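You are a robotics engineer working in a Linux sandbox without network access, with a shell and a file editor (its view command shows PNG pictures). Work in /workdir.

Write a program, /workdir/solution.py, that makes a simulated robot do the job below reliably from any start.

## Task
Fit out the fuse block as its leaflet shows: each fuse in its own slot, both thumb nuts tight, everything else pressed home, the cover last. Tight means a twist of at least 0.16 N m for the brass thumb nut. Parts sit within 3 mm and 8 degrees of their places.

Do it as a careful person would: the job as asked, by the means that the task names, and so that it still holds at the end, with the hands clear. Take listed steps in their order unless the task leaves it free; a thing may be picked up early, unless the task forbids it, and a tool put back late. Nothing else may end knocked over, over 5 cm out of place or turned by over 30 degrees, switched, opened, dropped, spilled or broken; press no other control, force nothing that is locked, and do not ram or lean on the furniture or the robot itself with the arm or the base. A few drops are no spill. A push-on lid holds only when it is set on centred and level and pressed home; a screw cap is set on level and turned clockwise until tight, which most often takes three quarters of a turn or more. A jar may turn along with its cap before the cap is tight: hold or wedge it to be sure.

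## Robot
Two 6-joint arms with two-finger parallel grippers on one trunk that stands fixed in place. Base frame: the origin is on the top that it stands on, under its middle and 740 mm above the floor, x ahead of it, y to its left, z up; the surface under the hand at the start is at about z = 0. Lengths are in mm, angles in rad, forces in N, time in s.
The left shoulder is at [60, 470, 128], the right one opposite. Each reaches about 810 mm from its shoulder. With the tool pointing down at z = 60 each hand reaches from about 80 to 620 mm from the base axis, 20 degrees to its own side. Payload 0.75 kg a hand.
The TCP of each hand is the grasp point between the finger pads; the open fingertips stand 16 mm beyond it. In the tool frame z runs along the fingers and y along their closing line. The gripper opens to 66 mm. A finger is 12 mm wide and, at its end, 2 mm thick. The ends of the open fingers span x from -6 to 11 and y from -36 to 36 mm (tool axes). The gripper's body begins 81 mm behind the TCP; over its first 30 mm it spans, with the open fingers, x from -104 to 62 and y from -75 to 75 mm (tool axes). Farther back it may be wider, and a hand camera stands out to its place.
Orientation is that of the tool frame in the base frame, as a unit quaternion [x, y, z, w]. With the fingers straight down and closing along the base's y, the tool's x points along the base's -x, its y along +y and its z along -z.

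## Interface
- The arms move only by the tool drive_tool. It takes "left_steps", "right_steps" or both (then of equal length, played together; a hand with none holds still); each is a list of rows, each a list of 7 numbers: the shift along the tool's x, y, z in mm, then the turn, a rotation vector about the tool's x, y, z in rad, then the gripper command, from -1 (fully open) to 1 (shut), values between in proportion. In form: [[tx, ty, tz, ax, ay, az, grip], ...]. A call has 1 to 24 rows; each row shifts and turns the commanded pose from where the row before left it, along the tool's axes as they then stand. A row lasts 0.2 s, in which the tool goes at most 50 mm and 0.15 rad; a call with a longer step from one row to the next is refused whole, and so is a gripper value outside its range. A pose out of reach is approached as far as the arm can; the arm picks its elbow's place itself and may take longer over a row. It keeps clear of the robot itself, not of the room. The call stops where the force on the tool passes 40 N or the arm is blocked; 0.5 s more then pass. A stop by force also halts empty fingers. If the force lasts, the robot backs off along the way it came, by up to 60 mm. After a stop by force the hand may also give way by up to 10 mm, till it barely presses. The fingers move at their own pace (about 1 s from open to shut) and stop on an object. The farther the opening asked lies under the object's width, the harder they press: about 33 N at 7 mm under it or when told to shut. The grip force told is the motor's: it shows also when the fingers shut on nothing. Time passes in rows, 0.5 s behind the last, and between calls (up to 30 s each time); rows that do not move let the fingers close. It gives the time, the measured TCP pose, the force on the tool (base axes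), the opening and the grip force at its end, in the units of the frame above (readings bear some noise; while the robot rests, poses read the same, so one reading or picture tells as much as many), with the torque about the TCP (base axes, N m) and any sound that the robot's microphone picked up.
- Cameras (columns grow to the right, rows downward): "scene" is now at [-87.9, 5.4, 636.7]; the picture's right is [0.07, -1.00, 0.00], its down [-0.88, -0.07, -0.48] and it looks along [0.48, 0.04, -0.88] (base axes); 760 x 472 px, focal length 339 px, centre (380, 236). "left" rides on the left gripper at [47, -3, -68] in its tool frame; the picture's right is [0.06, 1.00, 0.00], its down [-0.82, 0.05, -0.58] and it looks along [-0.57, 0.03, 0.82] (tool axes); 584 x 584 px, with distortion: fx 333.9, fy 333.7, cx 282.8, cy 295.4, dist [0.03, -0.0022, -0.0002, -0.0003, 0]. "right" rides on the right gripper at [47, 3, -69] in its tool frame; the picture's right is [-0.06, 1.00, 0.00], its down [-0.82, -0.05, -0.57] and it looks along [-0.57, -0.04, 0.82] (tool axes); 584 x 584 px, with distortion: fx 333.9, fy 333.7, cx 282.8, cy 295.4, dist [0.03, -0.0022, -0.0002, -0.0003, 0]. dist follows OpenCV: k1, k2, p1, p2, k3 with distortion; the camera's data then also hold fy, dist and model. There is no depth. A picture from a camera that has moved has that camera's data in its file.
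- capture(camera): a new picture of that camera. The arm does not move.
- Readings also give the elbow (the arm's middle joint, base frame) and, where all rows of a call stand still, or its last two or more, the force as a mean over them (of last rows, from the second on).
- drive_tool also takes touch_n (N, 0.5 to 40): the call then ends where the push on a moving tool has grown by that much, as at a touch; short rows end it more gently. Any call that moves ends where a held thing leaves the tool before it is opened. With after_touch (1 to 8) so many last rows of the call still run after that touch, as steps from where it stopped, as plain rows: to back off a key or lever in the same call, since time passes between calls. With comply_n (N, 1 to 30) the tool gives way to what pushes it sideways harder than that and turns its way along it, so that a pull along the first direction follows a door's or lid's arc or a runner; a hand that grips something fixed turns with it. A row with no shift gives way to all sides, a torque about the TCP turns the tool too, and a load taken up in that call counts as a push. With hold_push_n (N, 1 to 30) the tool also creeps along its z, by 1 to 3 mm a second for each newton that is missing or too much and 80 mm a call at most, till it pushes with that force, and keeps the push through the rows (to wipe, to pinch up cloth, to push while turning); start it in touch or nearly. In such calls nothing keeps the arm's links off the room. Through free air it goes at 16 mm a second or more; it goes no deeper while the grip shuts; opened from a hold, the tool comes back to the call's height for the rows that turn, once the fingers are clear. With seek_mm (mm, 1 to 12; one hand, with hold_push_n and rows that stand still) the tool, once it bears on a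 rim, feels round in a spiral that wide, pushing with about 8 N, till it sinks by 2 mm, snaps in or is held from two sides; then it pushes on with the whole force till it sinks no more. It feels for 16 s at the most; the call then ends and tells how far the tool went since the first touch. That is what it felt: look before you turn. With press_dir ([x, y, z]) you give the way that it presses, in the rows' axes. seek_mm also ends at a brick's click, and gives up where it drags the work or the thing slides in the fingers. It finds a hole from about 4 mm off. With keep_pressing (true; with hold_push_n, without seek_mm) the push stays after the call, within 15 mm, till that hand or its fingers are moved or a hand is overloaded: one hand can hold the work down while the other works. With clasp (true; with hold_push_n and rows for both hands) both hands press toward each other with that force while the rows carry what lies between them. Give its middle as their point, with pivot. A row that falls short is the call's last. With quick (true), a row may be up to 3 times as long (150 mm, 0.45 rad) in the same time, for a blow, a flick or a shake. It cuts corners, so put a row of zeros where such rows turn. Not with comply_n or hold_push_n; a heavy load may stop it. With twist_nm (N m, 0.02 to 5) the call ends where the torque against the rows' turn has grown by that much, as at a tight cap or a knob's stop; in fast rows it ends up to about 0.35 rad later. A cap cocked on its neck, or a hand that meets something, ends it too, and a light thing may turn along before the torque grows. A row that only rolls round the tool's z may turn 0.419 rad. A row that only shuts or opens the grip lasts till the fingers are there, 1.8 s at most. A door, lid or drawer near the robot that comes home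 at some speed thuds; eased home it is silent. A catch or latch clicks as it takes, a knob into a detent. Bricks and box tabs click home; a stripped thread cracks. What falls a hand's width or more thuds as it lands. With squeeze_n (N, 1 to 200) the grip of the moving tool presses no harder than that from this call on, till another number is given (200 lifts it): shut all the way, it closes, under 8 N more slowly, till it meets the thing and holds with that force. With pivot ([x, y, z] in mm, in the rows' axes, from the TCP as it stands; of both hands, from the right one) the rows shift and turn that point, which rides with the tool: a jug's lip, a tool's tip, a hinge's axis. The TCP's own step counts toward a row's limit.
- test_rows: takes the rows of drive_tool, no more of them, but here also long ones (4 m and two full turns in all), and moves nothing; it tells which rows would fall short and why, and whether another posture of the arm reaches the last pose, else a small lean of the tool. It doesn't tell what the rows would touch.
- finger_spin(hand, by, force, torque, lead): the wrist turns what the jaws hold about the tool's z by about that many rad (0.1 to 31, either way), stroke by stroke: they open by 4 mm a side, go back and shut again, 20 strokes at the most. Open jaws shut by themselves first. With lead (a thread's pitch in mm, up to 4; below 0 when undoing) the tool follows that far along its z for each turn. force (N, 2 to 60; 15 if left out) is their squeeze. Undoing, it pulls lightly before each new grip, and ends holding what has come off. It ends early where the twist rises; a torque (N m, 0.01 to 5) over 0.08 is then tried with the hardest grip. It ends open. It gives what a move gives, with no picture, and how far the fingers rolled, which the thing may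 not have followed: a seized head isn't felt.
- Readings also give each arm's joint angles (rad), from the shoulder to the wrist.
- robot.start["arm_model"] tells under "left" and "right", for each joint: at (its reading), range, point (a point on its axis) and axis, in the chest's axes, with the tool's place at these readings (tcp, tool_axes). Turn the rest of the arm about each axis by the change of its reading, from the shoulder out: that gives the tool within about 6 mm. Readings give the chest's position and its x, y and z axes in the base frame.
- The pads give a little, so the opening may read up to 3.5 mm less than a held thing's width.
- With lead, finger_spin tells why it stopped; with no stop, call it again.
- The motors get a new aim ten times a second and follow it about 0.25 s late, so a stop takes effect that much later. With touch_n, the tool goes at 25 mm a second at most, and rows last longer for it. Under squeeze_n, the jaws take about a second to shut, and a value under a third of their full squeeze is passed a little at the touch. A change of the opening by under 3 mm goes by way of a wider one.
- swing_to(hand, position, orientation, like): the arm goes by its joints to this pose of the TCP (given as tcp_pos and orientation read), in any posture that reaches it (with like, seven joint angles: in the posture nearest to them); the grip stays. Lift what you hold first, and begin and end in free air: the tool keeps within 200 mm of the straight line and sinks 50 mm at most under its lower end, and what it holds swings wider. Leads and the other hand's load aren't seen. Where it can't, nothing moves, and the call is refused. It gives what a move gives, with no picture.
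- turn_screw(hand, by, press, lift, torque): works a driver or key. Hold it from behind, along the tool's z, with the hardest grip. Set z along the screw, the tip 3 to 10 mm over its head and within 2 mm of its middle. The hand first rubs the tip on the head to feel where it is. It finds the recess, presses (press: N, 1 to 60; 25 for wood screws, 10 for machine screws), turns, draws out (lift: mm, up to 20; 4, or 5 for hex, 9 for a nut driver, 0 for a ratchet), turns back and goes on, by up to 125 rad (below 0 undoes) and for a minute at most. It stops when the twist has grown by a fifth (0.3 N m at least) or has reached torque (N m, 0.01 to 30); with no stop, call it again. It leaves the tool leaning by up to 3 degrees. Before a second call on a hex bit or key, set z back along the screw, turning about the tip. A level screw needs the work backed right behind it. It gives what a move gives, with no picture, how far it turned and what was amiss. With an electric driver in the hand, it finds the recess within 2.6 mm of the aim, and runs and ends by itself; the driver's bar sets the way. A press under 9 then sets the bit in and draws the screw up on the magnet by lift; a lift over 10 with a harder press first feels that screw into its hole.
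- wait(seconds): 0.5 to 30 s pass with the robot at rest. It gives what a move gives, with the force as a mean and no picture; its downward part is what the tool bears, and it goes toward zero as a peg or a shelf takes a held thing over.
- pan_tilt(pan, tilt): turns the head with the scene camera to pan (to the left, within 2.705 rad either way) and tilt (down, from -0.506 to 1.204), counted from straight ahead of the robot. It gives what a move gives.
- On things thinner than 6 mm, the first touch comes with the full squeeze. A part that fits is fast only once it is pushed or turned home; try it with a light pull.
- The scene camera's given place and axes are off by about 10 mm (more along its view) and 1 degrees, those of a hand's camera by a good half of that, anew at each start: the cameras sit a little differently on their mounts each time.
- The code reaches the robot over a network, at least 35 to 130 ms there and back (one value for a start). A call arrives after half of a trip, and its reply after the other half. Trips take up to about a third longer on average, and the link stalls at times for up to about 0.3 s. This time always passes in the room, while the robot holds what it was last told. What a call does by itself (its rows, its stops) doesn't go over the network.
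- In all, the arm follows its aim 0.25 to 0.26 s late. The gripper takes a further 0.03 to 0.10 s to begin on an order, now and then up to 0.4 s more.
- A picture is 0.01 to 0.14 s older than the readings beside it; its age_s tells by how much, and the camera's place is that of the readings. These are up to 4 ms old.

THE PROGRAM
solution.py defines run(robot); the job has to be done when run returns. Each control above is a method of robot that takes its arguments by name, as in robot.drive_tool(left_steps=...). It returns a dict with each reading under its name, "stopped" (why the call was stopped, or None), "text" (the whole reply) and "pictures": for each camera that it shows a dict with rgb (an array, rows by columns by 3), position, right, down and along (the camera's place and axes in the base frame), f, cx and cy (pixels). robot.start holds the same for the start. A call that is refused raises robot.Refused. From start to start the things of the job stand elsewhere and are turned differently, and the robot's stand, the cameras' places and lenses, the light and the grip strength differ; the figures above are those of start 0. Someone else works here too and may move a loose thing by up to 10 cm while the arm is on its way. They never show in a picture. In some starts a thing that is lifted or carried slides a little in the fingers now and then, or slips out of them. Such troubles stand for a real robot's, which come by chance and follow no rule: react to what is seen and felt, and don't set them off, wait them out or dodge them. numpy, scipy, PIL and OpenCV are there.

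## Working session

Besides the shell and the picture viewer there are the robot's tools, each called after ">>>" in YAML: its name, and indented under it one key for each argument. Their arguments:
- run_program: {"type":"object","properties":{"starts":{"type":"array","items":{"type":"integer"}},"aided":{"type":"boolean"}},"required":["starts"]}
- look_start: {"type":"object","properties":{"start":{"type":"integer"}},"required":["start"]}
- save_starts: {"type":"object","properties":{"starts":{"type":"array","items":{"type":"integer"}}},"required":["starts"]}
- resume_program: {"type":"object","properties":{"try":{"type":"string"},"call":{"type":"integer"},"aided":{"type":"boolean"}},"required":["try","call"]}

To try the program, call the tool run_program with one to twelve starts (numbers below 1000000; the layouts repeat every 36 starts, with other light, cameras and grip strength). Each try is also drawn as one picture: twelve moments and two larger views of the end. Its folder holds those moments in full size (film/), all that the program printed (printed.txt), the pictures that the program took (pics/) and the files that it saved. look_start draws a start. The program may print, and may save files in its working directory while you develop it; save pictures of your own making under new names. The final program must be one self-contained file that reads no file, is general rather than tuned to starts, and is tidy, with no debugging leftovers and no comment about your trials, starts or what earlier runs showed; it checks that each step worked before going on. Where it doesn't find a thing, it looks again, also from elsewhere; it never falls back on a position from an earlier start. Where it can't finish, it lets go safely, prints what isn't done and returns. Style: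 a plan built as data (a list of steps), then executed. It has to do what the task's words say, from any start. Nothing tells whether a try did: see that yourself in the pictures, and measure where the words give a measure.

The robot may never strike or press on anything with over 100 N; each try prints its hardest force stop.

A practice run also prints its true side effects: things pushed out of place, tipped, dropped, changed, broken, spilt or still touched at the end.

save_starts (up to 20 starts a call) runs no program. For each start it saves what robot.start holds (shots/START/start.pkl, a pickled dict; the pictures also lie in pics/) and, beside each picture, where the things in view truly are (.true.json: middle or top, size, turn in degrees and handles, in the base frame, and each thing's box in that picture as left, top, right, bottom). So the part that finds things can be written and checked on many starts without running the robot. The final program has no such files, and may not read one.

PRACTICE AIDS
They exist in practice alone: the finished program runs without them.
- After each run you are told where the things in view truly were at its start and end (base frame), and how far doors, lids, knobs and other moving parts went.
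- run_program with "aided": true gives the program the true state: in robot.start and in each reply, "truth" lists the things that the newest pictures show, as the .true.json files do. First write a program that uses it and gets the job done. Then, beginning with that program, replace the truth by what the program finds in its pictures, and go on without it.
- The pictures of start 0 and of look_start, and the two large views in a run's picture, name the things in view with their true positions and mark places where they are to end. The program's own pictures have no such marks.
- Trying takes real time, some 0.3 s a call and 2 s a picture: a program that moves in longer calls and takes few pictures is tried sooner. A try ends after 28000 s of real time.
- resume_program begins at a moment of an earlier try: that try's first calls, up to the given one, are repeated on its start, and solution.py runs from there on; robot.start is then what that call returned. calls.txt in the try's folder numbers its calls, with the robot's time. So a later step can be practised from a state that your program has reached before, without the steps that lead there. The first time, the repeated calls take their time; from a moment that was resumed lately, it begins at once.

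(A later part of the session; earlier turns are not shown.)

```bash
cd /workdir; cat src/p3_vision.py src/p4_shapes.py
```

```text
# ---------------------------------------------------------------- pictures

def given_pose(picture):
    pose = shift(*picture["position"])
    pose[:3, :3] = Rotation.from_matrix(np.array([picture["right"], picture["down"], picture["along"]]).T).as_matrix()
    return pose


def ramp(values, zero, one):
    return np.clip((values - zero) / (one - zero), 0, 1)


TABLE_COLOUR = np.array([0.78, 0.74, 0.62], np.float32)
PAINTS = {   # middle and half width of the hue (degrees), then the ranges of saturation and value
    "red": (0, 11, (0.42, 2), (0.2, 9)),
    "orange": (23, 9, (0.55, 2), (0.3, 9)),
    "copper": (21, 10, (0.4, 0.75), (0.2, 9)),
    "wood": (32, 9, (0.42, 0.8), (0.3, 9)),
    "brass": (41, 12, (0.5, 2), (0.1, 9)),
    "yellow": (49, 9, (0.45, 2), (0.45, 9)),
    "green": (155, 25, (0.28, 2), (0.15, 9)),
    "blue": (218, 16, (0.42, 2), (0.2, 9)),
    "purple": (284, 24, (0.22, 2), (0.15, 9)),
    "white": (45, 45, (0.045, 0.15), (0.55, 9)),
    "paper": (0, 360, (-1, 0.15), (0.6, 9)),
    "grey": (0, 360, (-1, 0.145), (0.35, 9)),
    "black": (0, 360, (-1, 0.6), (-1, 0.42)),
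}


class View:
    """A picture of a hand camera with its lens and the posture in which it was taken."""

    def __init__(self, picture, arm, q):
        self.rgb, self.arm, self.q, self.opening = picture["rgb"], arm, q, arm.opening
        self.focal = np.array([picture["f"], picture.get("fy", picture["f"])])
        self.centre = np.array([picture["cx"], picture["cy"]])
        self.dist = np.array(picture.get("dist", np.zeros(5)), float)
        self.paints, self.place, self.placed_with = {}, None, None

    @property
    def hand(self):
        return self.arm.pose(self.q)

    @property
    def pose(self):
        if self.placed_with is not self.arm.mount:   # each calibration brings a new mount
            self.placed_with, self.place = self.arm.mount, self.hand @ self.arm.mount
        return self.place

    @cached_property
    def fingers(self):
        return finger_mask(self)

    @cached_property
    def tones(self):
        return np.log(blur(self.rgb, 0.6) + 25)

    @cached_property
    def hsv(self):
        """The picture's colours under a light in which the table has its usual colour."""
        def lit(image, table):
            return cv2.cvtColor(np.float32(image * TABLE_COLOUR / table), cv2.COLOR_RGB2HSV)

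        image = blur(self.rgb, 0.7)
        bare = cv2.inRange(lit(image[::4, ::4], self.arm.table_colour), (30, 0.15, 0.4), (65, 0.34, 1.2)) > 0
        return lit(image, np.median(image[::4, ::4][bare], 0) if bare.mean() > 0.06 else self.arm.table_colour)

    def table_colour(self):
        pixels = self.rgb[::4, ::4][~self.fingers[::4, ::4]]
        return np.median(pixels[pixels.sum(1) >= np.percentile(pixels.sum(1), 35)], 0).astype(np.float32)

    def paint(self, name):
        """From 0 to 1, how much each pixel has that colour, or one of several."""
        if " " in name:
            return np.max([self.paint(one) for one in name.split()], 0)
        if name not in self.paints:
            middle, half, (pale, strong), (dark, light) = PAINTS[name]
            hue, saturation, value = cv2.split(self.hsv)
            soft = 0.03 if strong < 0.2 else 0.1
            self.paints[name] = (ramp(np.abs(wrap(hue - middle, 360)), 1.25 * half, 0.75 * half)
                                 * ramp(saturation, pale - soft, pale + soft) * ramp(saturation, strong + soft, strong - soft)
                                 * ramp(value, dark - 0.08, dark + 0.08) * ramp(value, light + 0.15, light - 0.15))
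        return self.paints[name]

    def project(self, points, pose=None):
        local = apply(inv(self.pose if pose is None else pose), points)
        x, y = np.moveaxis(local[..., :2] / np.maximum(local[..., 2:], 1.0), -1, 0)
        k1, k2, p1, p2, k3 = self.dist
        r2 = np.minimum(x * x + y * y, 4.0)
        scale = 1 + r2 * (k1 + r2 * (k2 + r2 * k3))
        return np.stack([x * scale + 2 * p1 * x * y + p2 * (r2 + 2 * x * x),
                         y * scale + 2 * p2 * x * y + p1 * (r2 + 2 * y * y)], -1) * self.focal + self.centre

    def shows(self, pixels, border=8):
        """Which pixels lie in the picture and beside the hand's own fingers."""
        size = np.array(self.rgb.shape[1::-1])
        cells = np.clip(np.int32(pixels), 0, size - 1)
        return np.all((pixels > border) & (pixels < size - border), -1) & ~self.fingers[cells[..., 1], cells[..., 0]]

    def from_above(self, image, xs, ys, height):
        """The image as seen straight from above on a level plane: rows follow xs, columns ys."""
        pixels = self.project(np.stack(np.broadcast_arrays(xs[:, None], ys[None], height), -1))
        return sample(image, pixels)


def sample(image, pixels):
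    """The image's values at an array of pixels."""
    count = pixels.size // 2
    table = np.zeros((count // 512 + 1, 512, 2), np.float32)
    table.reshape(-1, 2)[:count] = pixels.reshape(-1, 2)
    values = cv2.remap(image, table, None, cv2.INTER_LINEAR, borderMode=cv2.BORDER_REPLICATE)
    return values.reshape(-1, *image.shape[2:])[:count].reshape(pixels.shape[:-1] + image.shape[2:])


def blur(image, sigma):
    return cv2.GaussianBlur(np.asarray(image, np.float32), (0, 0), sigma)


def find_edges(image, pixels, normals, reach):
    """The steepest rise of the image along each normal: its place and its steepness (0 where there is none)."""
    steps = np.arange(-reach - 1, reach + 1.01, 0.5)
    values = sample(image, pixels[:, None] + normals[:, None] * steps[None, :, None])
    slopes, steps = values[:, 2:] - values[:, :-2], steps[1:-1]
    best = np.clip(np.argmax(slopes * (1 - 0.3 * (steps / reach) ** 2), 1), 1, len(steps) - 2)
    before, peak, after = (slopes[np.arange(len(best)), best + k] for k in (-1, 0, 1))
    inside = np.all((pixels > reach) & (pixels < np.array(image.shape[1::-1]) - reach - 1), 1)
    found = inside & (peak >= before) & (peak >= after)
    offset = steps[best] + 0.25 * (before - after) / np.minimum(before - 2 * peak + after, -1e-3)
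    return pixels + normals * offset[:, None], np.where(found, np.maximum(peak, 0), 0)


def align(view, image, camera, points, tangents, normals, reaches, prior, contrast=12.0):
    """Moves a camera pose till the model's edges, bright on their normals' side, lie on those of the image.

    Gives the pose, its information matrix (for steps scaled by LEVER) and which points found their edge.
    """
    first = camera
    for reach in reaches:
        pixels = view.project(points, camera)
        along = view.project(points + 0.1 * tangents, camera) - pixels
        across = along[:, ::-1] * [1, -1] / np.maximum(norm(along), 1e-9)[:, None]
        across *= np.sign(np.sum((view.project(points + 0.1 * normals, camera) - pixels) * across, 1))[:, None]
        edges, steepness = find_edges(image, pixels, across, reach)
        for _ in range(3):
            misses, slopes = jacobian(
                lambda step: np.sum((view.project(points, nudge(camera, step / LEVER)) - edges) * across, 1), np.zeros(6))
            weights = np.clip(steepness / contrast - 0.3, 0, 1) / (1 + (misses / (0.2 * reach)) ** 2)
            information = slopes.T @ (slopes * weights[:, None])
            pull = prior * gap(first, camera) * LEVER
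            step = np.linalg.solve(information + prior * np.eye(6), -slopes.T @ (weights * misses) - pull)
            camera = nudge(camera, step / LEVER)
    return camera, information, (weights > 0) & (np.abs(misses) < 1)


# ---------------------------------------------------------------- the block's printed top and the fingers

BLOCK_TOP = 40.0
FUSE_X, FUSE_YS = -24.0, 76.0 - 23.0 * np.arange(6)
SOCKET_X, RELAY_YS, FLASHER_Y = 21.8, (69.05, 25.0), -21.05


def block_print():
    """The printed rectangles in the block's frame: x, y, length, width and whether they are light (1) or dark (-1)."""
    shapes = []
    for y in FUSE_YS:
        shapes += [(FUSE_X, y, 23.9, 10.75, 1), (-40.6, y, 6.0, 16.3, 1)]
        shapes += [(FUSE_X + side * 4.63, y, 6.6, 2.1, -1) for side in (-1, 1)]
    for y in (*RELAY_YS, FLASHER_Y):
        shapes.append((SOCKET_X, y, 32.2, 32.2, 1))
    for side in (-1, 1):
        shapes.append((SOCKET_X, FLASHER_Y + side * 6.0, 7.2, 2.1, -1))
        for y in RELAY_YS:
            shapes += [(SOCKET_X, y + side * 8.42, 7.2, 2.1, -1), (SOCKET_X + side * 8.42, y, 2.1, 7.2, -1)]
    return shapes


def print_edges():
    points, normals = [], []
    for (x, y, length, width, light), side, axis in product(block_print(), (-1, 1), (0, 1)):
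        outward, along = np.eye(3)[axis] * side, np.eye(3)[1 - axis]
        depth, span = (length, width) if axis == 0 else (width, length)
        count = int(span / 2.5)
        for i in range(count):
            points.append([x, y, 0] + outward * depth / 2 + along * ((i + 0.5) / count - 0.5) * (span - 1.5))
            normals.append(-light * outward)
    return np.array(points), np.cross(normals, [0, 0, 1]), np.array(normals)


PRINT_EDGES = print_edges()


def search_block(view):
    """A first guess at the block's pose, from matching its print over the table."""
    def detail(image):
        return blur(image, 1) - blur(image, 5)

    xs, ys = np.arange(60.0, 460), np.arange(-260.0, 260)
    brightness = np.log(view.rgb.max(-1).astype(np.float32) + 20)
    best = (0, None)
    for height in BLOCK_TOP + np.array([-16, -8, 0, 8, 16]):
        top = np.clip(detail(view.from_above(brightness, xs, ys, height)), -0.15, 0.15)
        for yaw in np.arange(-12, 13, 3) * DEG:
            pattern = np.zeros((130, 210), np.float32)
            for x, y, length, width, light in block_print():
                corners = apply(turn(z=yaw), [[x + a * length / 2, y + b * width / 2, 0]
                                              for a, b in ((1, 1), (1, -1), (-1, -1), (-1, 1))])
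                cv2.fillConvexPoly(pattern, np.int32((corners[:, 1::-1] + [105, 65]) * 16), float(light > 0), shift=4)
            _, score, _, (column, row) = cv2.minMaxLoc(cv2.matchTemplate(top, detail(pattern), cv2.TM_CCORR))
            if score > best[0]:
                best = score, shift(xs[row + 65], ys[column + 105], height) @ turn(z=yaw)
    return best[1]


def finger_outline(opening):
    """Points, tangents and outward normals of the fingers' outline near their tips, in the tool frame."""
    lines = (([-2.48, 0.06, 15.1], [-10.2, 1.08, -18.9], 18), ([-0.5, 0, 17.1], [6.8, 0, 17.1], 8),
             ([8.81, 2.16, 14.1], [17.56, 9.42, -18.9], 18))
    points, tangents = [], []
    for side, (start, end, count) in product((-1, 1), lines):
        line = (np.linspace(start, end, count) + [0, opening / 2, 0]) * [1, side, 1]
        points.append(line)
        tangents.append(np.tile((line[-1] - line[0]) / norm(line[-1] - line[0]), (count, 1)))
    points = np.vstack(points)
    return points, np.vstack(tangents), np.c_[points[:, 0] - 4, 0 * points[:, 1], 5 + 0 * points[:, 2]]


def finger_mask(view):
    """True where the picture shows the hand's own fingers."""
    mask = np.zeros(view.rgb.shape[:2], np.uint8)
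    corners = np.array([[-3, -0.5, 18], [9.3, -0.5, 18], [-3, 3, 18], [9.3, 3, 18],
                        [-18, 0, -45], [26, 0, -45], [-18, 24, -45], [26, 24, -45]])
    for side in (-1, 1):
        pixels = view.project((corners + [0, view.opening / 2, 0]) * [1, side, 1], view.arm.mount)
        cv2.fillConvexPoly(mask, cv2.convexHull(np.int32(pixels)), 1)
    return mask > 0


def sight_block(view, block, share):
    """The camera's pose in the block's frame and its information, or None if too little of the print shows."""
    camera = inv(block) @ view.pose
    free = view.shows(view.project(PRINT_EDGES[0], camera))
    if free.sum() < 100:
        return None
    camera, information, found = align(view, blur(view.rgb.max(-1), 0.7), camera,
                                       *(part[free] for part in PRINT_EDGES), (8, 5, 3, 2, 2), 1e-3)
    return (camera, information) if found.sum() > max(100, share * free.sum()) else None


def sight_fingers(views):
    """The camera's pose in the tool frame and its information, from pictures taken with open fingers."""
    image = blur(np.percentile([view.rgb.mean(-1) for view in views], 85, axis=0), 0.8)
    outline = finger_outline(np.mean([view.opening for view in views]))
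    camera, information, found = align(views[0], image, views[0].arm.given_mount, *outline, (45, 25, 12, 6, 3, 3), 0.02)
    return (camera, information) if found.mean() > 0.7 else None


class Calibration:
    """Fits the block's pose, the joints' offsets and the cameras' mounts to all sightings so far."""

    SPREAD = np.r_[[0.03] * 6, [4.0] * 3, [0.008] * 3]   # of an arm's offsets and of its camera's mount

    def __init__(self, arms):
        self.arms, self.block = arms, None
        self.sightings, self.fingers = [], {}
        self.values = np.zeros(3 + 12 * len(arms))

    @staticmethod
    def whiten(information, floor):
        """The root of the information once a floor of uncertainty (mm) is added to the picture's own."""
        covariance = 2 * np.linalg.inv(information + 1e-3 * np.eye(6)) + floor ** 2 * np.eye(6)
        return np.linalg.cholesky(np.linalg.inv(covariance)).T

    def add_block(self, view, search=False):
        guess = search_block(view) if search else self.block
        sighting = sight_block(view, guess, 0.7 if search else 0.45)
        if sighting is None:
            return False
        if self.block is None:
            self.values[:3] = guess[0, 3], guess[1, 3], heading(guess) * 200
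        self.sightings.append((view.arm, view.q, sighting[0], self.whiten(sighting[1], 0.35)))
        self.update()
        return True

    def add_fingers(self, views):
        sighting = sight_fingers(views)
        if sighting is not None:
            self.fingers[views[0].arm] = sighting[0], self.whiten(sighting[1], 0.1)
        return sighting is not None

    def misfit(self, values):
        self.block = shift(values[0], values[1], BLOCK_TOP) @ turn(z=values[2] / 200)
        for arm, own in zip(self.arms, values[3:].reshape(-1, 12) * self.SPREAD):
            arm.offsets, arm.mount = own[:6], nudge(arm.given_mount, own[6:])
        to_block = inv(self.block)
        parts = [values[3:]]
        parts += [root @ (gap(seen, arm.mount) * LEVER) for arm, (seen, root) in self.fingers.items()]
        parts += [root @ (gap(seen, to_block @ arm.pose(q) @ arm.mount) * LEVER) for arm, q, seen, root in self.sightings]
        return np.concatenate(parts)

    def update(self):
        for _ in range(2):
            misses, slopes = jacobian(self.misfit, self.values, 1e-3)
            self.values -= np.linalg.lstsq(slopes, misses, rcond=None)[0]
        self.misfit(self.values)
# ---------------------------------------------------------------- shapes and their fit to pictures

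class Solid:
    """A convex solid between two level outlines, with sample points along its edges."""

    def __init__(self, outline, low, high, taper=1.0, paint=None, at=np.eye(4)):
        count = len(outline)
        foot = apply(at, np.c_[outline, np.full(count, low)])
        top = apply(at, np.c_[np.array(outline) * taper, np.full(count, high)])
        self.corners, self.paint = np.vstack([foot, top]), paint
        sides = np.cross(np.roll(foot, -1, 0) - foot, top - foot)
        sides /= norm(sides)[:, None]
        up = at[:3, 2]
        self.normals = np.vstack([sides, up, -up])
        self.levels = np.max(self.corners @ self.normals.T, 0)
        samples = []
        for i in range(count):
            after = (i + 1) % count
            for start, end, face, soft in ((foot[i], foot[after], -up, 0), (top[i], top[after], up, 0),
                                           (foot[i], top[i], sides[i - 1], count > 4)):
                length = norm(end - start)
                pieces = int(np.clip(length / 2.2 + 0.5, 0, 4 if soft else 12))
                for share in (np.arange(pieces) + 0.5) / max(pieces, 1):
                    samples.append([*(start + share * (end - start)), *(end - start) / length, *sides[i], *face, soft,
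                                    min(length / pieces, 4)])
        self.points, self.tangents, self.face_a, self.face_b, rest = np.split(np.float32(samples), [3, 6, 9, 12], 1)
        self.sharp, self.lengths = rest[:, 0] == 0, rest[:, 1]

    def hides(self, points, eye):
        """Which points lie behind or inside the solid, as seen from the eye."""
        height = points @ self.normals.T - self.levels + 0.05
        rate = (eye - points) @ self.normals.T
        cross = -height / np.where(np.abs(rate) < 1e-9, 1e-9, rate)
        return np.max(np.where(rate < 0, cross, 0), -1) < np.min(np.where(rate >= 0, cross, 1), -1)


def box(length, width, low, high, **options):
    return Solid(np.array([[1, 1], [-1, 1], [-1, -1], [1, -1]]) * [length / 2, width / 2], low, high, **options)


def drum(radius, low, high, **options):
    angles = np.linspace(0, 2 * PI, max(12, int(2 * radius)), endpoint=False)
    return Solid(radius * np.c_[np.cos(angles), np.sin(angles)], low, high, **options)


def apply_each(poses, points):
    return np.einsum("nij,nj->ni", poses[:, :3, :3], points) + poses[:, :3, 3]


def visible_edges(view, solids, poses, screens):
    """For each solid, the edge points that the view shows of each pose.

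    Gives the solid and for each point: its pose's number, its pixel, the pixel's step for a mm outward, whether it
    lies on the outline, and the length of edge for which it stands.
    """
    eye = view.pose[:3, 3]
    eyes = np.einsum("nji,nj->ni", poses[:, :3, :3], eye - poses[:, :3, 3])
    for solid in solids:
        front_a, front_b = (eyes @ face.T > np.sum(solid.points * face, 1) for face in (solid.face_a, solid.face_b))
        which, point = np.nonzero((front_a ^ front_b) | (front_a & solid.sharp))
        if solid is not solids[0]:
            free = ~solids[0].hides(solid.points[point], eyes[which])
            which, point = which[free], point[free]
        points, rays = solid.points[point], eyes[which] - solid.points[point]
        across = np.cross(solid.tangents[point], rays) / norm(rays)[:, None]
        foreshortening = norm(across) + 1e-6
        across *= (np.sign(np.sum(across * (solid.face_a + solid.face_b)[point], 1)) / foreshortening)[:, None]
        placed = apply_each(poses[which], points)
        pixels = view.project(placed)
        shown = view.shows(pixels)
        for screen in screens:
            shown &= ~screen.hides(placed, eye)
        yield (solid, which, pixels, view.project(apply_each(poses[which], points + across)) - pixels,
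               (front_a ^ front_b)[which, point], solid.lengths[point] * foreshortening * shown)


def likeness(views, solids, poses, reach, screens):
    """For each pose, the length of edge that the views bear out within the reach, and the length that they show."""
    borne, shown = np.zeros(len(poses)), np.zeros(len(poses))
    for view in views:
        for solid, which, pixels, outward, rim, length in visible_edges(view, solids, poses, screens):
            step = outward * np.maximum(reach, 0.8 / (norm(outward) + 1e-6))[:, None]
            contrast = norm(sample(view.tones, pixels - step) - sample(view.tones, pixels + step))
            alike = contrast / (contrast + 0.12 + 0.1 * reach)
            if solid.paint:
                inside, outside = (sample(view.paint(solid.paint), pixels + side * step) for side in (-1, 1))
                alike = np.where(rim, 0.5 * alike + 0.8 * (inside - outside), (0.3 + 0.7 * alike) * np.minimum(inside, outside))
            length = np.where(rim, length, 0.5 * length) * (1 if solid.paint else 0.6)
            borne += np.bincount(which, alike * length, len(poses))
            shown += np.bincount(which, length, len(poses))
    return borne, shown


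def fit(solids, views, starts, spread, axes=np.eye(4), screens=(), ground=None, effort=500):
    """Moves a shape from its starting poses, by about the spread along and about the axes, to where it fits the views.

    The better starts are kept and searched round ever more finely. Gives the best pose and its match, which is
    about 0.6 for clear edges and under 0.3 for none.
    """
    random = np.random.default_rng(0)
    poses, spread = np.array(starts).reshape(-1, 4, 4), np.array(spread, float)
    middle, corners = solids[0].corners.mean(0), np.vstack([solid.corners for solid in solids])
    blur_mm = max(spread[:3].max(), 0.5 * norm(corners - middle).max() * spread[3:].max())
    for stage, fineness in enumerate(np.geomspace(1, 0.1 / max(blur_mm, 0.5), 10)):
        brood = max(4, effort // len(poses))
        steps = random.normal(size=(len(poses), brood, 6)) * spread * fineness * (np.arange(brood) > 0)[:, None]
        steps = (steps.reshape(-1, 2, 3) @ axes[:3, :3].T).reshape(-1, 6)
        tried = np.repeat(poses, brood, 0)
        centres = tried[:, :3, :3] @ middle + tried[:, :3, 3] + steps[:, :3]
        tried[:, :3, :3] = Rotation.from_rotvec(steps[:, 3:]).as_matrix() @ tried[:, :3, :3]
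        tried[:, :3, 3] = centres - tried[:, :3, :3] @ middle
        borne, shown = likeness(views, solids, tried, np.clip(0.8 * blur_mm * fineness, 0.3, 0.7 * blur_mm + 0.3), screens)
        scores = borne - 0.27 * shown
        if ground:
            points = solids[0].points[::3].tolist() + corners.tolist()
            placed = np.swapaxes(tried[:, :3, :3] @ np.transpose(points), 1, 2) + tried[:, None, :3, 3]
            scores -= 3 * np.maximum(np.abs(np.min(placed[..., 2] - ground(placed), 1)) - 2, 0)
        best = np.arange(len(poses)) * brood + scores.reshape(-1, brood).argmax(1)
        best = best[np.argsort(-scores[best])][:max(1, int(len(poses) * (0.45 if len(poses) > 20 else 0.65)))]
        poses, effort = tried[best], max(120, int(effort * 0.8))
    return poses[0], borne[best[0]] / (shown[best[0]] + 10)
```

```bash
cd /workdir; cat src/p5_room.py src/p6_parts.py src/p7_search.py
```

```text
# ---------------------------------------------------------------- keeping clear; a thing is an array of its corners

STUD_XS, STUD_Y, STUD_TOP = (28.1, -28.1), -73.0, 28.5
REST_SIZE, LEAFLET_WIDTH = (124, 224, 14), 420


def cuboid(length, width, height, at):
    return apply(at, list(product((-length / 2, length / 2), (-width / 2, width / 2), (0, height))))


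def column(radius, height, at):
    return apply(at, [[radius * np.cos(a), radius * np.sin(a), height] for a in np.arange(12) * PI / 6])


def robot_things():
    things = [column(50, 50, shift()), column(33, 400, shift()), column(31, 400, shift(-15))]
    for y in (-470, 470):
        things += [column(103, 20, shift(60, y)), column(80, 150, shift(60, y)), cuboid(200, 140, 60, shift(-70, y))]
    return things


def block_things(block):
    foot = block @ shift(z=-BLOCK_TOP)
    things = [cuboid(*size, foot) for size in ((142, 258, 8), (118, 198, 14), (28, 240, 17), (108, 190, BLOCK_TOP))]
    return things + [column(3, STUD_TOP, block @ shift(x, STUD_Y)) for x in STUD_XS]


def leaflet_things(foot):
    """The leaflet, which leans back from its foot, as a flight of steps."""
    return [cuboid(200 - 0.7 * height, LEAFLET_WIDTH + 10, height + 22, foot @ shift(100 + 0.35 * height))
            for height in range(0, 265, 22)]


class Relief:
    """The height of the things over each point of the table, each thing widened by a margin."""

    CORNER = np.array([-200, -850])

    def __init__(self, things, margin=0):
        self.heights = np.zeros((1050, 1700), np.int16)
        for corners in sorted(things, key=lambda corners: corners[:, 2].max()):
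            outline = cv2.convexHull(np.int32((corners[:, :2] - self.CORNER)[:, ::-1] * 16))
            top = round(corners[:, 2].max())
            cv2.fillConvexPoly(self.heights, outline, top, shift=4)
            if margin:
                cv2.polylines(self.heights, [outline], True, top, 2 * margin, shift=4)

    def __call__(self, points):
        cells = np.clip(np.int32(points[..., :2] - self.CORNER + 0.5), 0, np.array(self.heights.shape) - 1)
        return self.heights[cells[..., 0], cells[..., 1]]

    def hides(self, points, eye):
        """Which points cannot be seen from the eye."""
        rays = (eye - points) / np.maximum(eye[2] - points[..., 2:], 1)
        return np.any([self(points + rise * rays) > points[..., 2] + rise for rise in (8, 16, 26, 45, 80, 120)], 0)


def lattice(low, high, pitch):
    """Points on the surface of a box."""
    axes = [np.linspace(a, b, int(np.ceil((b - a) / pitch)) + 1) for a, b in zip(low, high)]
    points = np.array(list(product(*axes)))
    return points[np.any((points == low) | (points == high), 1)]


def finger_points():
    """Points on the finger that lies toward the tool's +y, when the jaws are shut."""
    return np.array([[x, y, TIP[2] - depth] for depth in np.r_[0:20:4, 20:101:8]
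                     for x in np.linspace(max(-2 - 0.24 * depth, -22), min(8.3 + 0.28 * depth, 26), 3)
                     for y in (0, min(2 + 0.28 * depth + 0.002 * depth ** 2, 28))])


TIP = np.array([3.2, 0, 17])   # the middle of the fingers' ends, in the tool frame
FINGER = finger_points()
PALM = np.vstack([lattice([-25, -75, -115], [25, 75, -81], 17), lattice([34, -15, -95], [62, 15, -58], 15),
                  lattice([-104, -26, -160], [-25, 26, -111], 18), lattice([-40, -45, -215], [40, 45, -115], 25)])


def hand_points(opening):
    finger = FINGER + [0, opening / 2, 0]
    return np.vstack([finger, finger * [1, -1, 1], PALM])


class Room:
    """The things that a hand has to keep clear of."""

    MARGINS = (1, 4, 10, 22)

    def __init__(self, things):
        self.ground = Relief(things)
        self.widened = [Relief(things, margin) for margin in self.MARGINS]

    def margin(self, pose, points):
        """The widest margin that points in the tool frame keep; those near the fingertips may stand on things."""
        placed = apply(pose, points)
        heed = np.clip((TIP[2] - points[:, 2]) / 100, 0, 1)
        kept = 0
        for margin, relief in zip(self.MARGINS, self.widened):
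            if np.any(placed[:, 2] + 0.3 < relief(placed) + heed * (margin + 3)):
                break
            kept = margin
        return kept

    def route(self, arm, goal, points):
        """The postures that lead the points to the goal with the least close passing."""
        def risk(path):
            total = 0.0
            for start, end in zip([arm.q, *path], path):
                span = np.abs(end - start) @ [500, 500, 400, 150, 200, 100]
                shares = np.linspace(0, 1, int(span / 15) + 2)[1:]
                for share in shares:
                    placed = apply(arm.pose(start + share * (end - start)), points)
                    near, wide = (np.min(placed[:, 2] - relief(placed)) for relief in self.widened[1::2])
                    total += span / len(shares) * (1 + 30 * (wide < 25) + 1000 * (near < 4))
            return total

        return min(([raised(arm, arm.q, height), raised(arm, goal, height), goal] if height else [goal]
                    for height in (0, 110, 160, 210, 270)), key=risk)


def raised(arm, q, height):
    """The posture lifted to at least that height, and drawn in where it would be out of reach."""
    pose = arm.pose(q)
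    inward = (arm.chain.shoulder - pose[:3, 3]) * [1, 1, 0]
    for pull in range(0, 200, 15):
        lifted = arm.solve(shift(*inward / norm(inward) * pull) @ shift(z=max(0, height - pose[2, 3])) @ pose)
        if lifted is not None:
            return lifted
    return q


def pointing(point, yaw=0.0, lean=0.0, toward=None):
    """A tool pose with the camera looking along the yaw, and the wrist leant toward a bearing (or along the yaw)."""
    toward = yaw if toward is None else toward
    return shift(*point) @ turn(z=toward) @ turn(y=lean) @ turn(z=yaw - toward) @ DOWN
# ---------------------------------------------------------------- the parts; each has its origin at its foot, z up as fitted

UPRIGHT, ON_SIDE, ON_END, ON_HEAD = np.eye(4), turn(x=PI / 2), turn(y=PI / 2), turn(x=PI)
ROUND = 12   # the number of turns about z that stand for all turns


@dataclass(eq=False)
class Kind:
    name: str
    shape: list           # its solids, the body first
    paint: str            # the colour by which it is searched for
    patch: tuple          # length, width and height of that colour as it lies
    turns: int            # how many turns about z leave it the same
    lies: tuple           # the ways in which it can rest, the usual one first
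    widths: tuple         # of the body, for fingers that close along x and along y (0: not so)
    pinch: tuple          # how high the fingers take it, and how far their ends reach beyond that
    entry: float          # how high over its seat it meets the studs or the slots
    push: float           # the force that takes it home, in N
    leans: tuple = (0, 15, 30)   # of the hand that fits it, in degrees

    @cached_property
    def corners(self):
        return np.vstack([solid.corners for solid in self.shape])

    @cached_property
    def middle(self):
        return self.shape[0].corners.mean(0)

    def laid(self, point, attitude):
        """The pose in that attitude that rests on the height of the point, with the body over it."""
        middle = apply(attitude, self.middle)
        return shift(*point - np.r_[middle[:2], apply(attitude, self.corners)[:, 2].min()]) @ attitude

    def things(self, pose):
        return [apply(pose, solid.corners) for solid in self.shape]


def blades(length, height, places, paint):
    return [box(length, 0.8, 0, height, paint=paint, at=place) for place in places]


def fuse(colour):
    shape = [box(19, 6, 8, 20, paint=colour)] + blades(5.2, 8, [shift(-4.63), shift(4.63)], None)
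    return Kind(f"{colour} fuse", shape, colour, (13, 13, 5), 2, (ON_SIDE, ON_HEAD, UPRIGHT, ON_END), (19, 6),
                (15.5, 3.5), 7, 20, leans=(45,))


STRIP = Kind("main fuse strip", [box(24, 18, 0, 14, paint="purple"), box(76, 16, 0, 1.6, paint="copper"),
                                 *(drum(4, 1.6, 1.7, at=shift(x)) for x in STUD_XS)],
             "purple", (20, 20, 12), 2, (UPRIGHT, ON_HEAD, ON_SIDE), (0, 18), (8, 4.5), 26, 8)
NUT = Kind("thumb nut", [drum(11.8, 4, 13, paint="brass"), drum(3.2, 13, 13.1)],
           "brass", (22, 22, 12), ROUND, (UPRIGHT, ON_HEAD, ON_SIDE), (23, 0), (8.5, 4.5), 24.5, 6)
BOOT = Kind("stud boot", [drum(7.5, 0, 15, taper=0.83, paint="red")],
            "red", (13, 13, 12), ROUND, (UPRIGHT, ON_SIDE, ON_HEAD), (15, 0), (8.5, 4.5), 10.5, 14)
RELAY = Kind("relay", [box(28, 28, 11.5, 36.5, paint="black grey")],
             "black grey", (28, 28, 34), 4, (UPRIGHT, ON_SIDE, ON_HEAD), (28, 0), (26, 7), 10.5, 30)
FLASHER = Kind("flasher", [drum(14.7, 11.5, 45)], "grey", (27, 27, 45), ROUND, (UPRIGHT, ON_SIDE, ON_HEAD), (29, 0),
               (29, 8), 10.5, 30, leans=(0,))
COVER = Kind("cover", [box(54.5, 12.8, 70.5, 95, paint="black"), box(197, 117, 0, 70.5)],
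             "black", (54, 13, 92), 2, (UPRIGHT,), (54.5, 13), (83, 9), 26, 25, leans=(0, 15, 30, 45))
FUSES = [fuse(colour) for colour in ("red", "yellow", "orange", "green", "blue", "white")]
FLASHER_BLADES = blades(6.3, 11.5, [shift(y=-6), shift(y=6)], "brass")
# ---------------------------------------------------------------- finding things in pictures

def patch_filter(length, width, yaw, pitch):
    """Weights that give a patch's mean less that of a band round it. A patch as long as wide is round."""
    half = int((np.hypot(length, width) / 2 + 12) / pitch) + 1
    x, y = np.mgrid[-half:half + 1, -half:half + 1] * pitch
    along, across = np.cos(yaw) * x + np.sin(yaw) * y, np.cos(yaw) * y - np.sin(yaw) * x
    outside = (np.hypot(x, y) - length / 2 if length == width
               else np.maximum(np.abs(along) - length / 2, np.abs(across) - width / 2))
    patch, band = outside <= 0, (outside > 4) & (outside <= 12)
    return np.float32(patch / patch.sum() - band / band.sum())


class Chart:
    """Several views laid over a stretch of the ground."""

    PITCH = 2

    def __init__(self, views, ground, low, high):
        grid = np.mgrid[low[0]:high[0]:self.PITCH, low[1]:high[1]:self.PITCH]
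        self.points = np.dstack([*grid, ground(np.dstack(grid))]).astype(np.float32)
        self.views, lifted = views, self.points + [0, 0, 12]
        self.open = [(norm(lifted - view.pose[:3, 3]) < 2.4 * view.pose[2, 3]) & ~ground.hides(lifted, view.pose[:3, 3])
                     for view in views]

    def peaks(self, paint, patch, allowed, yaws=(0,), count=6):
        """The places, best first, where the views agree on a patch of the paint: (score, pose on the ground)."""
        painted, seen = 0, 0.3
        for view, in_sight in zip(self.views, self.open):
            pixels = view.project(self.points + [0, 0, patch[2]])
            in_sight = in_sight & view.shows(pixels)
            painted, seen = painted + sample(view.paint(paint), pixels) * in_sight, seen + in_sight
        scores = np.array([cv2.filter2D(np.float32(painted / seen), -1, patch_filter(*patch[:2], yaw, self.PITCH))
                           for yaw in yaws])
        best, found = scores.max(0) * allowed, []
        while len(found) < count and best.max() > 0.05:
            cell = np.unravel_index(np.argmax(best), best.shape)
            found.append((best[cell], shift(*self.points[cell]) @ turn(z=yaws[np.argmax(scores[:, cell[0], cell[1]])])))
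            best[norm(self.points[..., :2] - self.points[cell][:2]) < 0.6 * max(patch[:2]) + 10] = 0
        return found


def recognise(kind, views, point, ground, screens):
    """The pose near the point, and its match, in which a part of the kind fits the views best."""
    random = np.random.default_rng(0)

    def starts(lies, count, scatter, tilt):
        for i in range(count):
            spot = point + random.normal(size=3) * scatter
            attitude = turn(*random.normal(size=2) * tilt * (i % 3 > 0)) @ turn(z=2 * PI * i / count) @ lies[i % len(lies)]
            yield kind.laid(np.r_[spot[:2], ground(spot)], attitude)

    level = fit(kind.shape, views, list(starts(kind.lies[:1], 40, 2, 0)), [2.5, 2.5, 1, 0, 0, 0.1], screens=screens, ground=ground)
    free = fit(kind.shape, views, list(starts(kind.lies[:1] + kind.lies, 600, 3, 0.35)), [2, 2, 2, 0.2, 0.2, 0.2], screens=screens, ground=ground, effort=4000)
    return level, free
```

```bash
cd /workdir; cat dev/lib.py; cat dev/off.py; cat dev/ex.py
```

```text
import os, time, pickle
import numpy as np
from scipy.spatial.transform import Rotation as Rot
np.set_printoptions(precision=2, suppress=True, linewidth=200)

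def pose(r, h):
    return np.array(r[h+'_tcp_pos'], float), Rot.from_quat(r[h+'_orientation']).as_matrix()

def rows_between(p0, R0, p1, R1, grip, step=45., turn=0.14):
    rv = Rot.from_matrix(R0.T @ R1).as_rotvec()
    n = int(max(1, np.ceil(np.linalg.norm(p1-p0)/step), np.ceil(np.linalg.norm(rv)/turn)))
    rows = []
    R = R0
    for i in range(n):
        rows.append([*(R.T @ (p1-p0)/n), *(rv/n), grip])
        R = R @ Rot.from_rotvec(rv/n).as_matrix()
    return [[float(v) for v in r] for r in rows]

DOWN = np.diag([-1., 1, -1])
def ori(yaw=0, pitch=0, roll=0):
    return Rot.from_euler('ZYX', [yaw, pitch, roll], degrees=True).as_matrix() @ DOWN

class Log:
    """Wraps the robot and keeps every call and reply."""
    def __init__(self, robot):
        self.robot = robot; self.start = robot.start; self.Refused = robot.Refused
        self.f = open('log.pkl', 'wb'); self.n = 0; self.r = robot.start
        self.dump('start', {}, robot.start)
    def dump(self, name, kw, r):
        q = dict(r)
        q['pictures'] = {c: {k: (v if k != 'rgb' else None) for k, v in p.items()} for c, p in r.get('pictures', {}).items()}
        for c, p in r.get('pictures', {}).items():
            import cv2
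            os.makedirs('raw', exist_ok=True)
            cv2.imwrite(f'raw/{self.n:04d}_{c}.png', p['rgb'][..., ::-1])
        pickle.dump((self.n, name, kw, q), self.f); self.f.flush()
    def __getattr__(self, name):
        def call(**kw):
            r = getattr(self.robot, name)(**kw)
            self.n += 1
            self.dump(name, kw, r)
            if 'left_tcp_pos' in r: self.r = r
            return r
        return call

def read_log(d):
    out = []
    with open(d+'/log.pkl', 'rb') as f:
        while True:
            try: out.append(pickle.load(f))
            except EOFError: return out

J6 = [0, 1, 3, 4, 5, 6]
def rotm(v):
    return Rot.from_rotvec(v).as_matrix()
def rvec(R):
    return Rot.from_matrix(R).as_rotvec()
class Chain:
    def __init__(self, model, chest=(0, 0, 128.)):
        self.q0 = np.array(model['at'])[J6]
        self.lim = np.array(model['range'])[J6]
        self.pt = np.array(model['point'])[J6] + chest
        self.ax = np.array(model['axis'])[J6]; self.ax /= np.linalg.norm(self.ax, axis=1)[:, None]
        self.tcp = np.array(model['tcp']) + chest
        self.R = Rot.from_matrix(np.array(model['tool_axes']).T).as_matrix()
    def fk(self, q, jac=False):
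        R = np.eye(3); t = np.zeros(3); P = []; A = []
        for j in range(6):
            P.append(R @ self.pt[j] + t); A.append(R @ self.ax[j])
            Q = rotm(self.ax[j]*(q[j]-self.q0[j]))
            t = t + R @ (self.pt[j] - Q @ self.pt[j]); R = R @ Q
        p = R @ self.tcp + t
        if jac:
            P = np.array(P); A = np.array(A)
            return p, R @ self.R, np.vstack([np.cross(A, p-P).T, A.T])
        return p, R @ self.R
    def ik(self, p, R, q):
        q = np.array(q, float)
        for _ in range(50):
            p0, R0, J = self.fk(q, True)
            e = np.r_[p-p0, rvec(R @ R0.T)*200]
            if np.abs(e).max() < 1e-3: break
            J = J*np.array([1, 1, 1, 200, 200, 200])[:, None]
            dq = np.linalg.solve(J.T @ J + 1*np.eye(6), J.T @ e)
            q += dq*min(1, 0.3/np.abs(dq).max())
        return q
def joints(r, h): return np.array(r[h+'_joint angles'])[J6]

import cv2
def load_pics(d):
    out = []; last = None
    for n, name, kw, r in read_log(d):
        if 'left_tcp_pos' in r: last = r
        for c, p in r['pictures'].items():
            p = dict(p); p['rgb'] = cv2.imread(f'{d}/raw/{n:04d}_{c}.png')[..., ::-1].copy()
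            out.append((n, c, p, last))
    return out
def cam_pose(p):
    return np.array(p['position'], float), Rot.from_matrix(np.array([p['right'], p['down'], p['along']]).T).as_matrix()
def project(pic, C, R, X):
    Y = (np.asarray(X, float)-C) @ R
    x, y = Y[..., 0]/Y[..., 2], Y[..., 1]/Y[..., 2]
    k1, k2, p1, p2, k3 = pic.get('dist', np.zeros(5))
    r2 = x*x+y*y; s = 1+r2*(k1+r2*(k2+r2*k3))
    return np.stack([pic['f']*(x*s+2*p1*x*y+p2*(r2+2*x*x))+pic['cx'], pic.get('fy', pic['f'])*(y*s+p1*(r2+2*y*y)+2*p2*x*y)+pic['cy']], -1)
def ortho(pic, C, R, z, x0, x1, y0, y1, res):
    xs = np.arange(x1, x0, -res); ys = np.arange(y1, y0, -res)
    X = np.stack(np.broadcast_arrays(xs[:, None], ys[None], z), -1)
    uv = project(pic, C, R, X).astype(np.float32)
    return cv2.remap(pic['rgb'], uv[..., 0], uv[..., 1], cv2.INTER_CUBIC)
def save(name, rgb): cv2.imwrite('/workdir/view/'+name+'.png', np.ascontiguousarray(rgb[..., ::-1]))
import lib, pickle, glob
from fb import *
class _R: pass
def last(k=-1): return sorted(glob.glob('/workdir/runs/*'))[k]
def load(d):
    log=lib.read_log(d)
    r=_R(); r.start=log[0][3]
    arms={h:Arm(r,h) for h in ('left','right')}
    c=pickle.load(open(d+'/cal.pkl','rb'))
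    for h,a in arms.items(): a.offsets,a.mount,a.given_mount=c['arms'][h]
    V={}
    for n,cam,p,rr in lib.load_pics(d):
        if n==0 or cam=='scene': continue
        for a in arms.values(): a.read(rr)
        a=arms[cam]; V[n]=View(p,a,a.q); V[n].truth=rr.get('truth'); V[n].tools={h:b.pose() for h,b in arms.items()}
    for h,a in arms.items():
        a.table_colour=c.get('table',{}).get(h)
    return V,c['block'],arms
def wbox(x,y,z0,z1,cx=0,cy=0):
    c=np.array([[cx+a*x/2,cy+b*y/2,z] for z in (z0,z1) for a,b in ((1,1),(1,-1),(-1,-1),(-1,1))])
    return [c[[0,1,2,3,0]],c[[4,5,6,7,4]]]+[c[[i,i+4]] for i in range(4)]
def ring(r,z,cx=0,cy=0):
    t=np.linspace(0,2*PI,40); return [np.c_[cx+r*np.cos(t),cy+r*np.sin(t),z+0*t]]
def print_lines():
    return sum([wbox(l,w,0,0,x,y)[:1] for x,y,l,w,_ in block_print()],[])
def crop(v, centre, half, zoom, items=(), cam=None, gam=.6):
    """upright crop about a 3D point with wireframes: items = (pose, lines, colour)"""
    c=v.project(np.array(centre,float),cam); n=int(2*half*zoom)
    M=np.array([[-zoom,0,n/2+zoom*c[0]],[0,-zoom,n/2+zoom*c[1]]])
    im=cv2.warpAffine(v.rgb,M,(n,n),flags=cv2.INTER_CUBIC); im=np.uint8((im/255.)**gam*255)
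    for pose,lines,col in items:
        for l in lines:
            p=v.project(apply(pose,l),cam)@M[:,:2].T+M[:,2]
            cv2.polylines(im,[np.int32(p*8)],False,col,1,cv2.LINE_AA,3)
    return im
def grid(im, u0, v0, res, step=10):
    im=im.copy()
    for k in range(-400,400,step):
        j=int((k-u0)/res); i=int((v0-k)/res)
        if 0<=j<im.shape[1]: im[::4,j]=(255,0,0); cv2.putText(im,str(k),(j+1,10),0,.35,(255,255,0))
        if 0<=i<im.shape[0]: im[i,::4]=(255,0,0); cv2.putText(im,str(k),(0,i-1),0,.35,(255,255,0))
    return im
def plane(v, cam, o, eu, ev, u0, u1, v0, v1, res, step=10, gam=.6):
    us=np.arange(u0,u1,res); vs=np.arange(v1,v0,-res)
    X=np.array(o)+us[None,:,None]*np.array(eu)+vs[:,None,None]*np.array(ev)
    im=cv2.remap(v.rgb,*np.moveaxis(v.project(X,cam).astype(np.float32),-1,0),cv2.INTER_CUBIC)
    return grid(np.uint8((im/255.)**gam*255),u0,v1,res,step)
RED=(255,0,0); GRN=(0,255,0)
def show(v, solids, pose, half=60, zoom=4, gam=.7, text='', centre=None, screens=()):
    c3=apply(pose,np.mean([s.corners.mean(0) for s in solids],0)) if centre is None else centre
    im=crop(v,c3,half,zoom,gam=gam); c=v.project(c3); n=im.shape[0]
    for s,wh,pix,ac,rim,w in visible_edges(v,solids,pose[None],screens):
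        for p,r in zip(n/2+zoom*(c-pix[w>0]),rim[w>0]): cv2.circle(im,tuple(np.int32(p*8)),8,(0,255,0) if r else (0,255,255),-1,cv2.LINE_AA,3)
    cv2.putText(im,text,(2,12),0,.42,(255,255,0)); return im
def tile(ims,cols,name='a'):
    h=max(i.shape[0] for i in ims); w=max(i.shape[1] for i in ims)
    out=np.zeros((h*((len(ims)+cols-1)//cols),w*cols,3),np.uint8)
    for k,i in enumerate(ims): out[k//cols*h:k//cols*h+i.shape[0],k%cols*w:k%cols*w+i.shape[1]]=i
    lib.save(name,out)
def dataset(pattern='013'):
    for d in sorted(glob.glob(f'/workdir/runs/{pattern}_*')):
        V,B,arms=load(d); idx,T=pickle.load(open(d+'/index.pkl','rb'))
        for a in arms.values(): a.table_colour=np.median([V[c].table_colour() for c,k,t in idx if k=='survey' and V[c].arm is a],0).astype(np.float32)
        yield d.split('start')[1],V,B,arms,idx,T
import sys, time, pickle
import lib
from fb import *
_f=open('out.txt','w')
def P(*a): print(*a,file=_f,flush=True)
def O(p, yaw=0, pitch=0, roll=0):
    return shift(*p) @ turn(z=yaw*DEG) @ turn(y=pitch*DEG) @ turn(x=roll*DEG) @ DOWN
def jump(arm, pose, rest=1):
    q = arm.solve(pose)
    assert q is not None, pose
    s = arm.drive([q+arm.expected_lag(q,0)], rest)
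    if s: P('stop', s)
def watch_pose(arm, target, az, el, dist):
    d=np.array([np.cos(az*DEG)*np.cos(el*DEG),np.sin(az*DEG)*np.cos(el*DEG),-np.sin(el*DEG)])
    return shift(*(np.array(target)-d*(dist-83))) @ O([0,0,0],az,el-55)
def park(a): jump(a, O([330, 420*(1 if a.side=='left' else -1), 280]))
def setup(robot):
    rb = lib.Log(robot)
    L, R = Arm(rb, 'left'), Arm(rb, 'right')
    cal = Calibration([L, R])
    R.swing(R.solve(O([330, -420, 280]))); L.swing(L.solve(O([300, 100, 240])))
    b = np.array([245, 0, 0.])
    for a, s in ((L, 1), (R, -1)):
        vs = []
        for d, yaw, pitch, roll in (((30, 0, 190), 0, 10, 0), ((10, 10, 150), -80, 0, 0), ((0, -10, 140), 80, 10, 0), ((0, 30, 130), 0, 15, -20), ((0, 30, 130), -90, -30, 0)):
            T=O(b+np.array(d)*[1, s, 1], yaw*s, pitch, roll*s)
            if a.solve(T) is None: P('unreachable'); continue
            jump(a, T, 2)
            v = a.look(); vs.append(v)
            if not cal.add_block(v, True): P('no block')
            else: b = np.r_[cal.block[:2, 3], 0]
        cal.add_fingers(vs); cal.update()
        park(a); a.table_colour=a.look().table_colour()
    P('block', cal.values[:3])
    pickle.dump(dict(values=cal.values,block=cal.block,table={a.side:a.table_colour for a in (L,R)},arms={a.side:(a.offsets,a.mount,a.given_mount) for a in (L,R)}),open('cal.pkl','wb'))
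    return rb, L, R, cal
def truth(robot, name):
    return [t for t in robot.start['truth'] if t['name']==name]
def snap(a, name):
    v=a.look(); cv2.imwrite(name+'.png', v.rgb[::-1,::-1,::-1]); P('pic',name,a.robot.n); return v
def tail(a):
    t=a.reply['text'].split('\n')
    return [l for l in t if not l.startswith(('left_','right_','clock','chest','head','left joints','right joints'))]
def state(a, tag, ref=np.eye(4)):
    P(tag, round(a.reply['clock'],1), 'p',gap(ref,a.pose())[:3], 'r',gap(ref,a.pose())[3:]/DEG, 'F',a.force,'op',a.opening, a.reply[a.side+'_finger_force'], tail(a))
def best_yaw(a, p, yaw, period, pref=None):
    opts=[(yaw+k*period) for k in range(-8,9)]
    opts=[(y,a.solve(O(p,y))) for y in opts if -180<y<=180]
    return min([o for o in opts if o[1] is not None], key=lambda o: abs(o[1][5]))[0]
def grab(a, T, opening, squeeze=200):
    a.set_opening(opening)
    jump(a, shift(z=110)@T); jump(a, shift(z=45)@T)
    a.settle(shift(z=25)@T, 1.0); state(a,'over',T)
    a.ease(a.solve(T,a.q)); a.settle(T,1.0,3); state(a,'down',T)
    a.set_opening(0, squeeze_n=squeeze); a.drive([],2); state(a,'shut',T)
    return a.pose()
SURVEY=(((130,440,250),-90,25),((410,380,280),-90,30),((380,380,280),20,25),((400,140,280),45,30),((200,60,280),0,30))
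def go(a,q,solids,rest=1): a.follow(route(a,q,hand_points(a.opening),solids),rest)
def viewpoints(arm, point, solids):
    d=(point-arm.chain.shoulder)[:2]; out=np.arctan2(d[1],d[0]); u=np.r_[d/norm(d),0]
    opts=[]; pts=hand_points(66)
    for spin,lean,back,z in product((0,-50,50,-100,100),(0,20,-15),(0,45,90),(90,135)):
        T=upright(point*[1,1,0]-back*u+[0,0,z],out+spin*DEG,lean*DEG,out)
        q=arm.solve(T)
        if q is None or q[2]>2.6: continue
        ray=point-(T@arm.mount)[:3,3]; loc=apply(inv(T@arm.mount),point); x,y=loc[:2]/loc[2]
        if abs(x)>0.25+max(0,-y-0.25) or abs(y)>0.6: continue
        cost=norm(ray)+150*(1+ray[2]/norm(ray))+0.1*abs(spin)+0.3*abs(lean)
        opts.append((cost,spin,q,T))
    opts.sort(key=lambda o:o[0])
    for c,s,q,T in opts:
        if clearance(apply(T,pts),solids)>20: yield s,q

def model(t):
    n=t['name']; c=np.array(t['centre']); T=shift(c[0],c[1],0)@turn(z=t['yaw']*DEG)
    if 'relay' in n: return RELAY_SHAPE,T
    if 'flasher' in n: return FLASHER_SHAPE,T
    if 'nut' in n: return NUT_SHAPE,T
    if 'boot' in n: return BOOT_SHAPE,T
    if 'strip' in n: return STRIP_SHAPE,T@turn(z=PI/2)
    if 'cover' in n: return COVER_SHAPE,T
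def two_views(a,point,solids):
    used=[]; vs=[]
    for spin,q in viewpoints(a,np.array(point),solids):
        if any(abs(spin-u)<60 for u in used): continue
        used.append(spin); go(a,q,solids,2); vs.append(a.look())
        if len(used)==2: break
    return vs
def locate(a,t,solids):
    sh,p=model(t); rot=0.1*(sh not in (FLASHER_SHAPE,NUT_SHAPE,BOOT_SHAPE))
    vs=two_views(a,t['centre'],solids)
    p,m=fit(sh,vs,p,[8,8,1,0,0,rot]); p,m=fit(sh,vs,p,[2,2,2,0,0,rot])
    P('located',t['name'],p[:3,3],heading(p)/DEG,m)
    return sh,p
def in_hand(a,sh,held,spread,name=None):
    v=a.look(); p,m=fit(sh,[v],v.hand@held,spread); new=inv(v.hand)@p
    P('in hand',a.robot.n,gap(held,new)[:3],gap(held,new)[3:]/DEG,round(m,2))
    return new,v
def block_here(v,cal):
    s=sight_block(v,cal.block,0.3)
    if s is None: P('no block'); return cal.block
    B=v.pose@inv(s[0]); P('block here',gap(cal.block,B)[:3],gap(cal.block,B)[3:]/DEG); return B
def pstate(a,tag,held,place):
    g=inv(place)@a.pose()@held
    P(tag,a.robot.n,round(a.reply['clock'],1),'p',g[:3,3],'r',rotvec(g)/DEG,'F',a.force,'op',a.opening,tail(a))

def cached(robot, d):
    rb = lib.Log(robot)
    L, R = Arm(rb, 'left'), Arm(rb, 'right')
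    cal = Calibration([L, R]); c=pickle.load(open(f'/workdir/runs/{d}/cal.pkl','rb')); pickle.dump(c,open('cal.pkl','wb'))
    cal.values=c['values']; cal.block=c['block']
    for a in (L,R): a.offsets,a.mount,a.given_mount=c['arms'][a.side]; a.table_colour=c['table'][a.side]
    R.swing(R.solve(O([330, -420, 280]))); L.swing(L.solve(O([330, 420, 280])))
    return rb,L,R,cal

def resumed(robot, d):
    log=lib.read_log(f'/workdir/runs/{d}'); now=robot.start
    class W:
        start={**log[0][3],**{k:v for k,v in now.items() if k!='pictures'}}; Refused=robot.Refused
        def __getattr__(self,n): return getattr(robot,n)
    for c,p in W.start['pictures'].items(): p['rgb']=np.zeros((4,4,3),np.uint8)
    rb = lib.Log(W())
    L, R = Arm(rb, 'left'), Arm(rb, 'right')
    cal = Calibration([L, R]); c=pickle.load(open(f'/workdir/runs/{d}/cal.pkl','rb')); pickle.dump(c,open('cal.pkl','wb'))
    cal.values=c['values']; cal.block=c['block']
    for a in (L,R): a.offsets,a.mount,a.given_mount=c['arms'][a.side]; a.table_colour=c['table'][a.side]
    return rb,L,R,cal
def find(robot,name,k=0): return [t for t in robot.start['truth'] if name in t['name']][k]
def carry(a,place,held,high=40):
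    jump(a,shift(z=max(0,150-a.pose()[2,3]))@a.pose())
    jump(a,shift(z=high+30)@place@inv(held))
    a.swing(a.solve(shift(z=high)@place@inv(held),a.q))
def down(a,place,held,z,speed=15,learn=True): return a.ease(a.solve(shift(z=z)@place@inv(held),a.q),speed,learn=learn)
def release(a,opening,up=50):
    a.press(0); a.set_opening(opening); a.drive([],1); a.ease(a.solve(shift(z=up)@a.pose(),a.q),60,learn=False)

def flat_fit(sh,vs,c,z=3):
    best=(0,None)
    for yaw in np.arange(12)*PI/6:
        p=shift(c[0],c[1],z)@turn(z=yaw)@turn(x=PI/2)
        p,m=fit(sh,vs,p,[5,0,5,0,.2,0],rounds=2)
        if m>best[0]: best=(m,p)
    p,m=fit(sh,vs,best[1],[1,0.5,1,0,.05,0])
    P('flat',p[:3,3],heading(p)/DEG,m)
    return p
```

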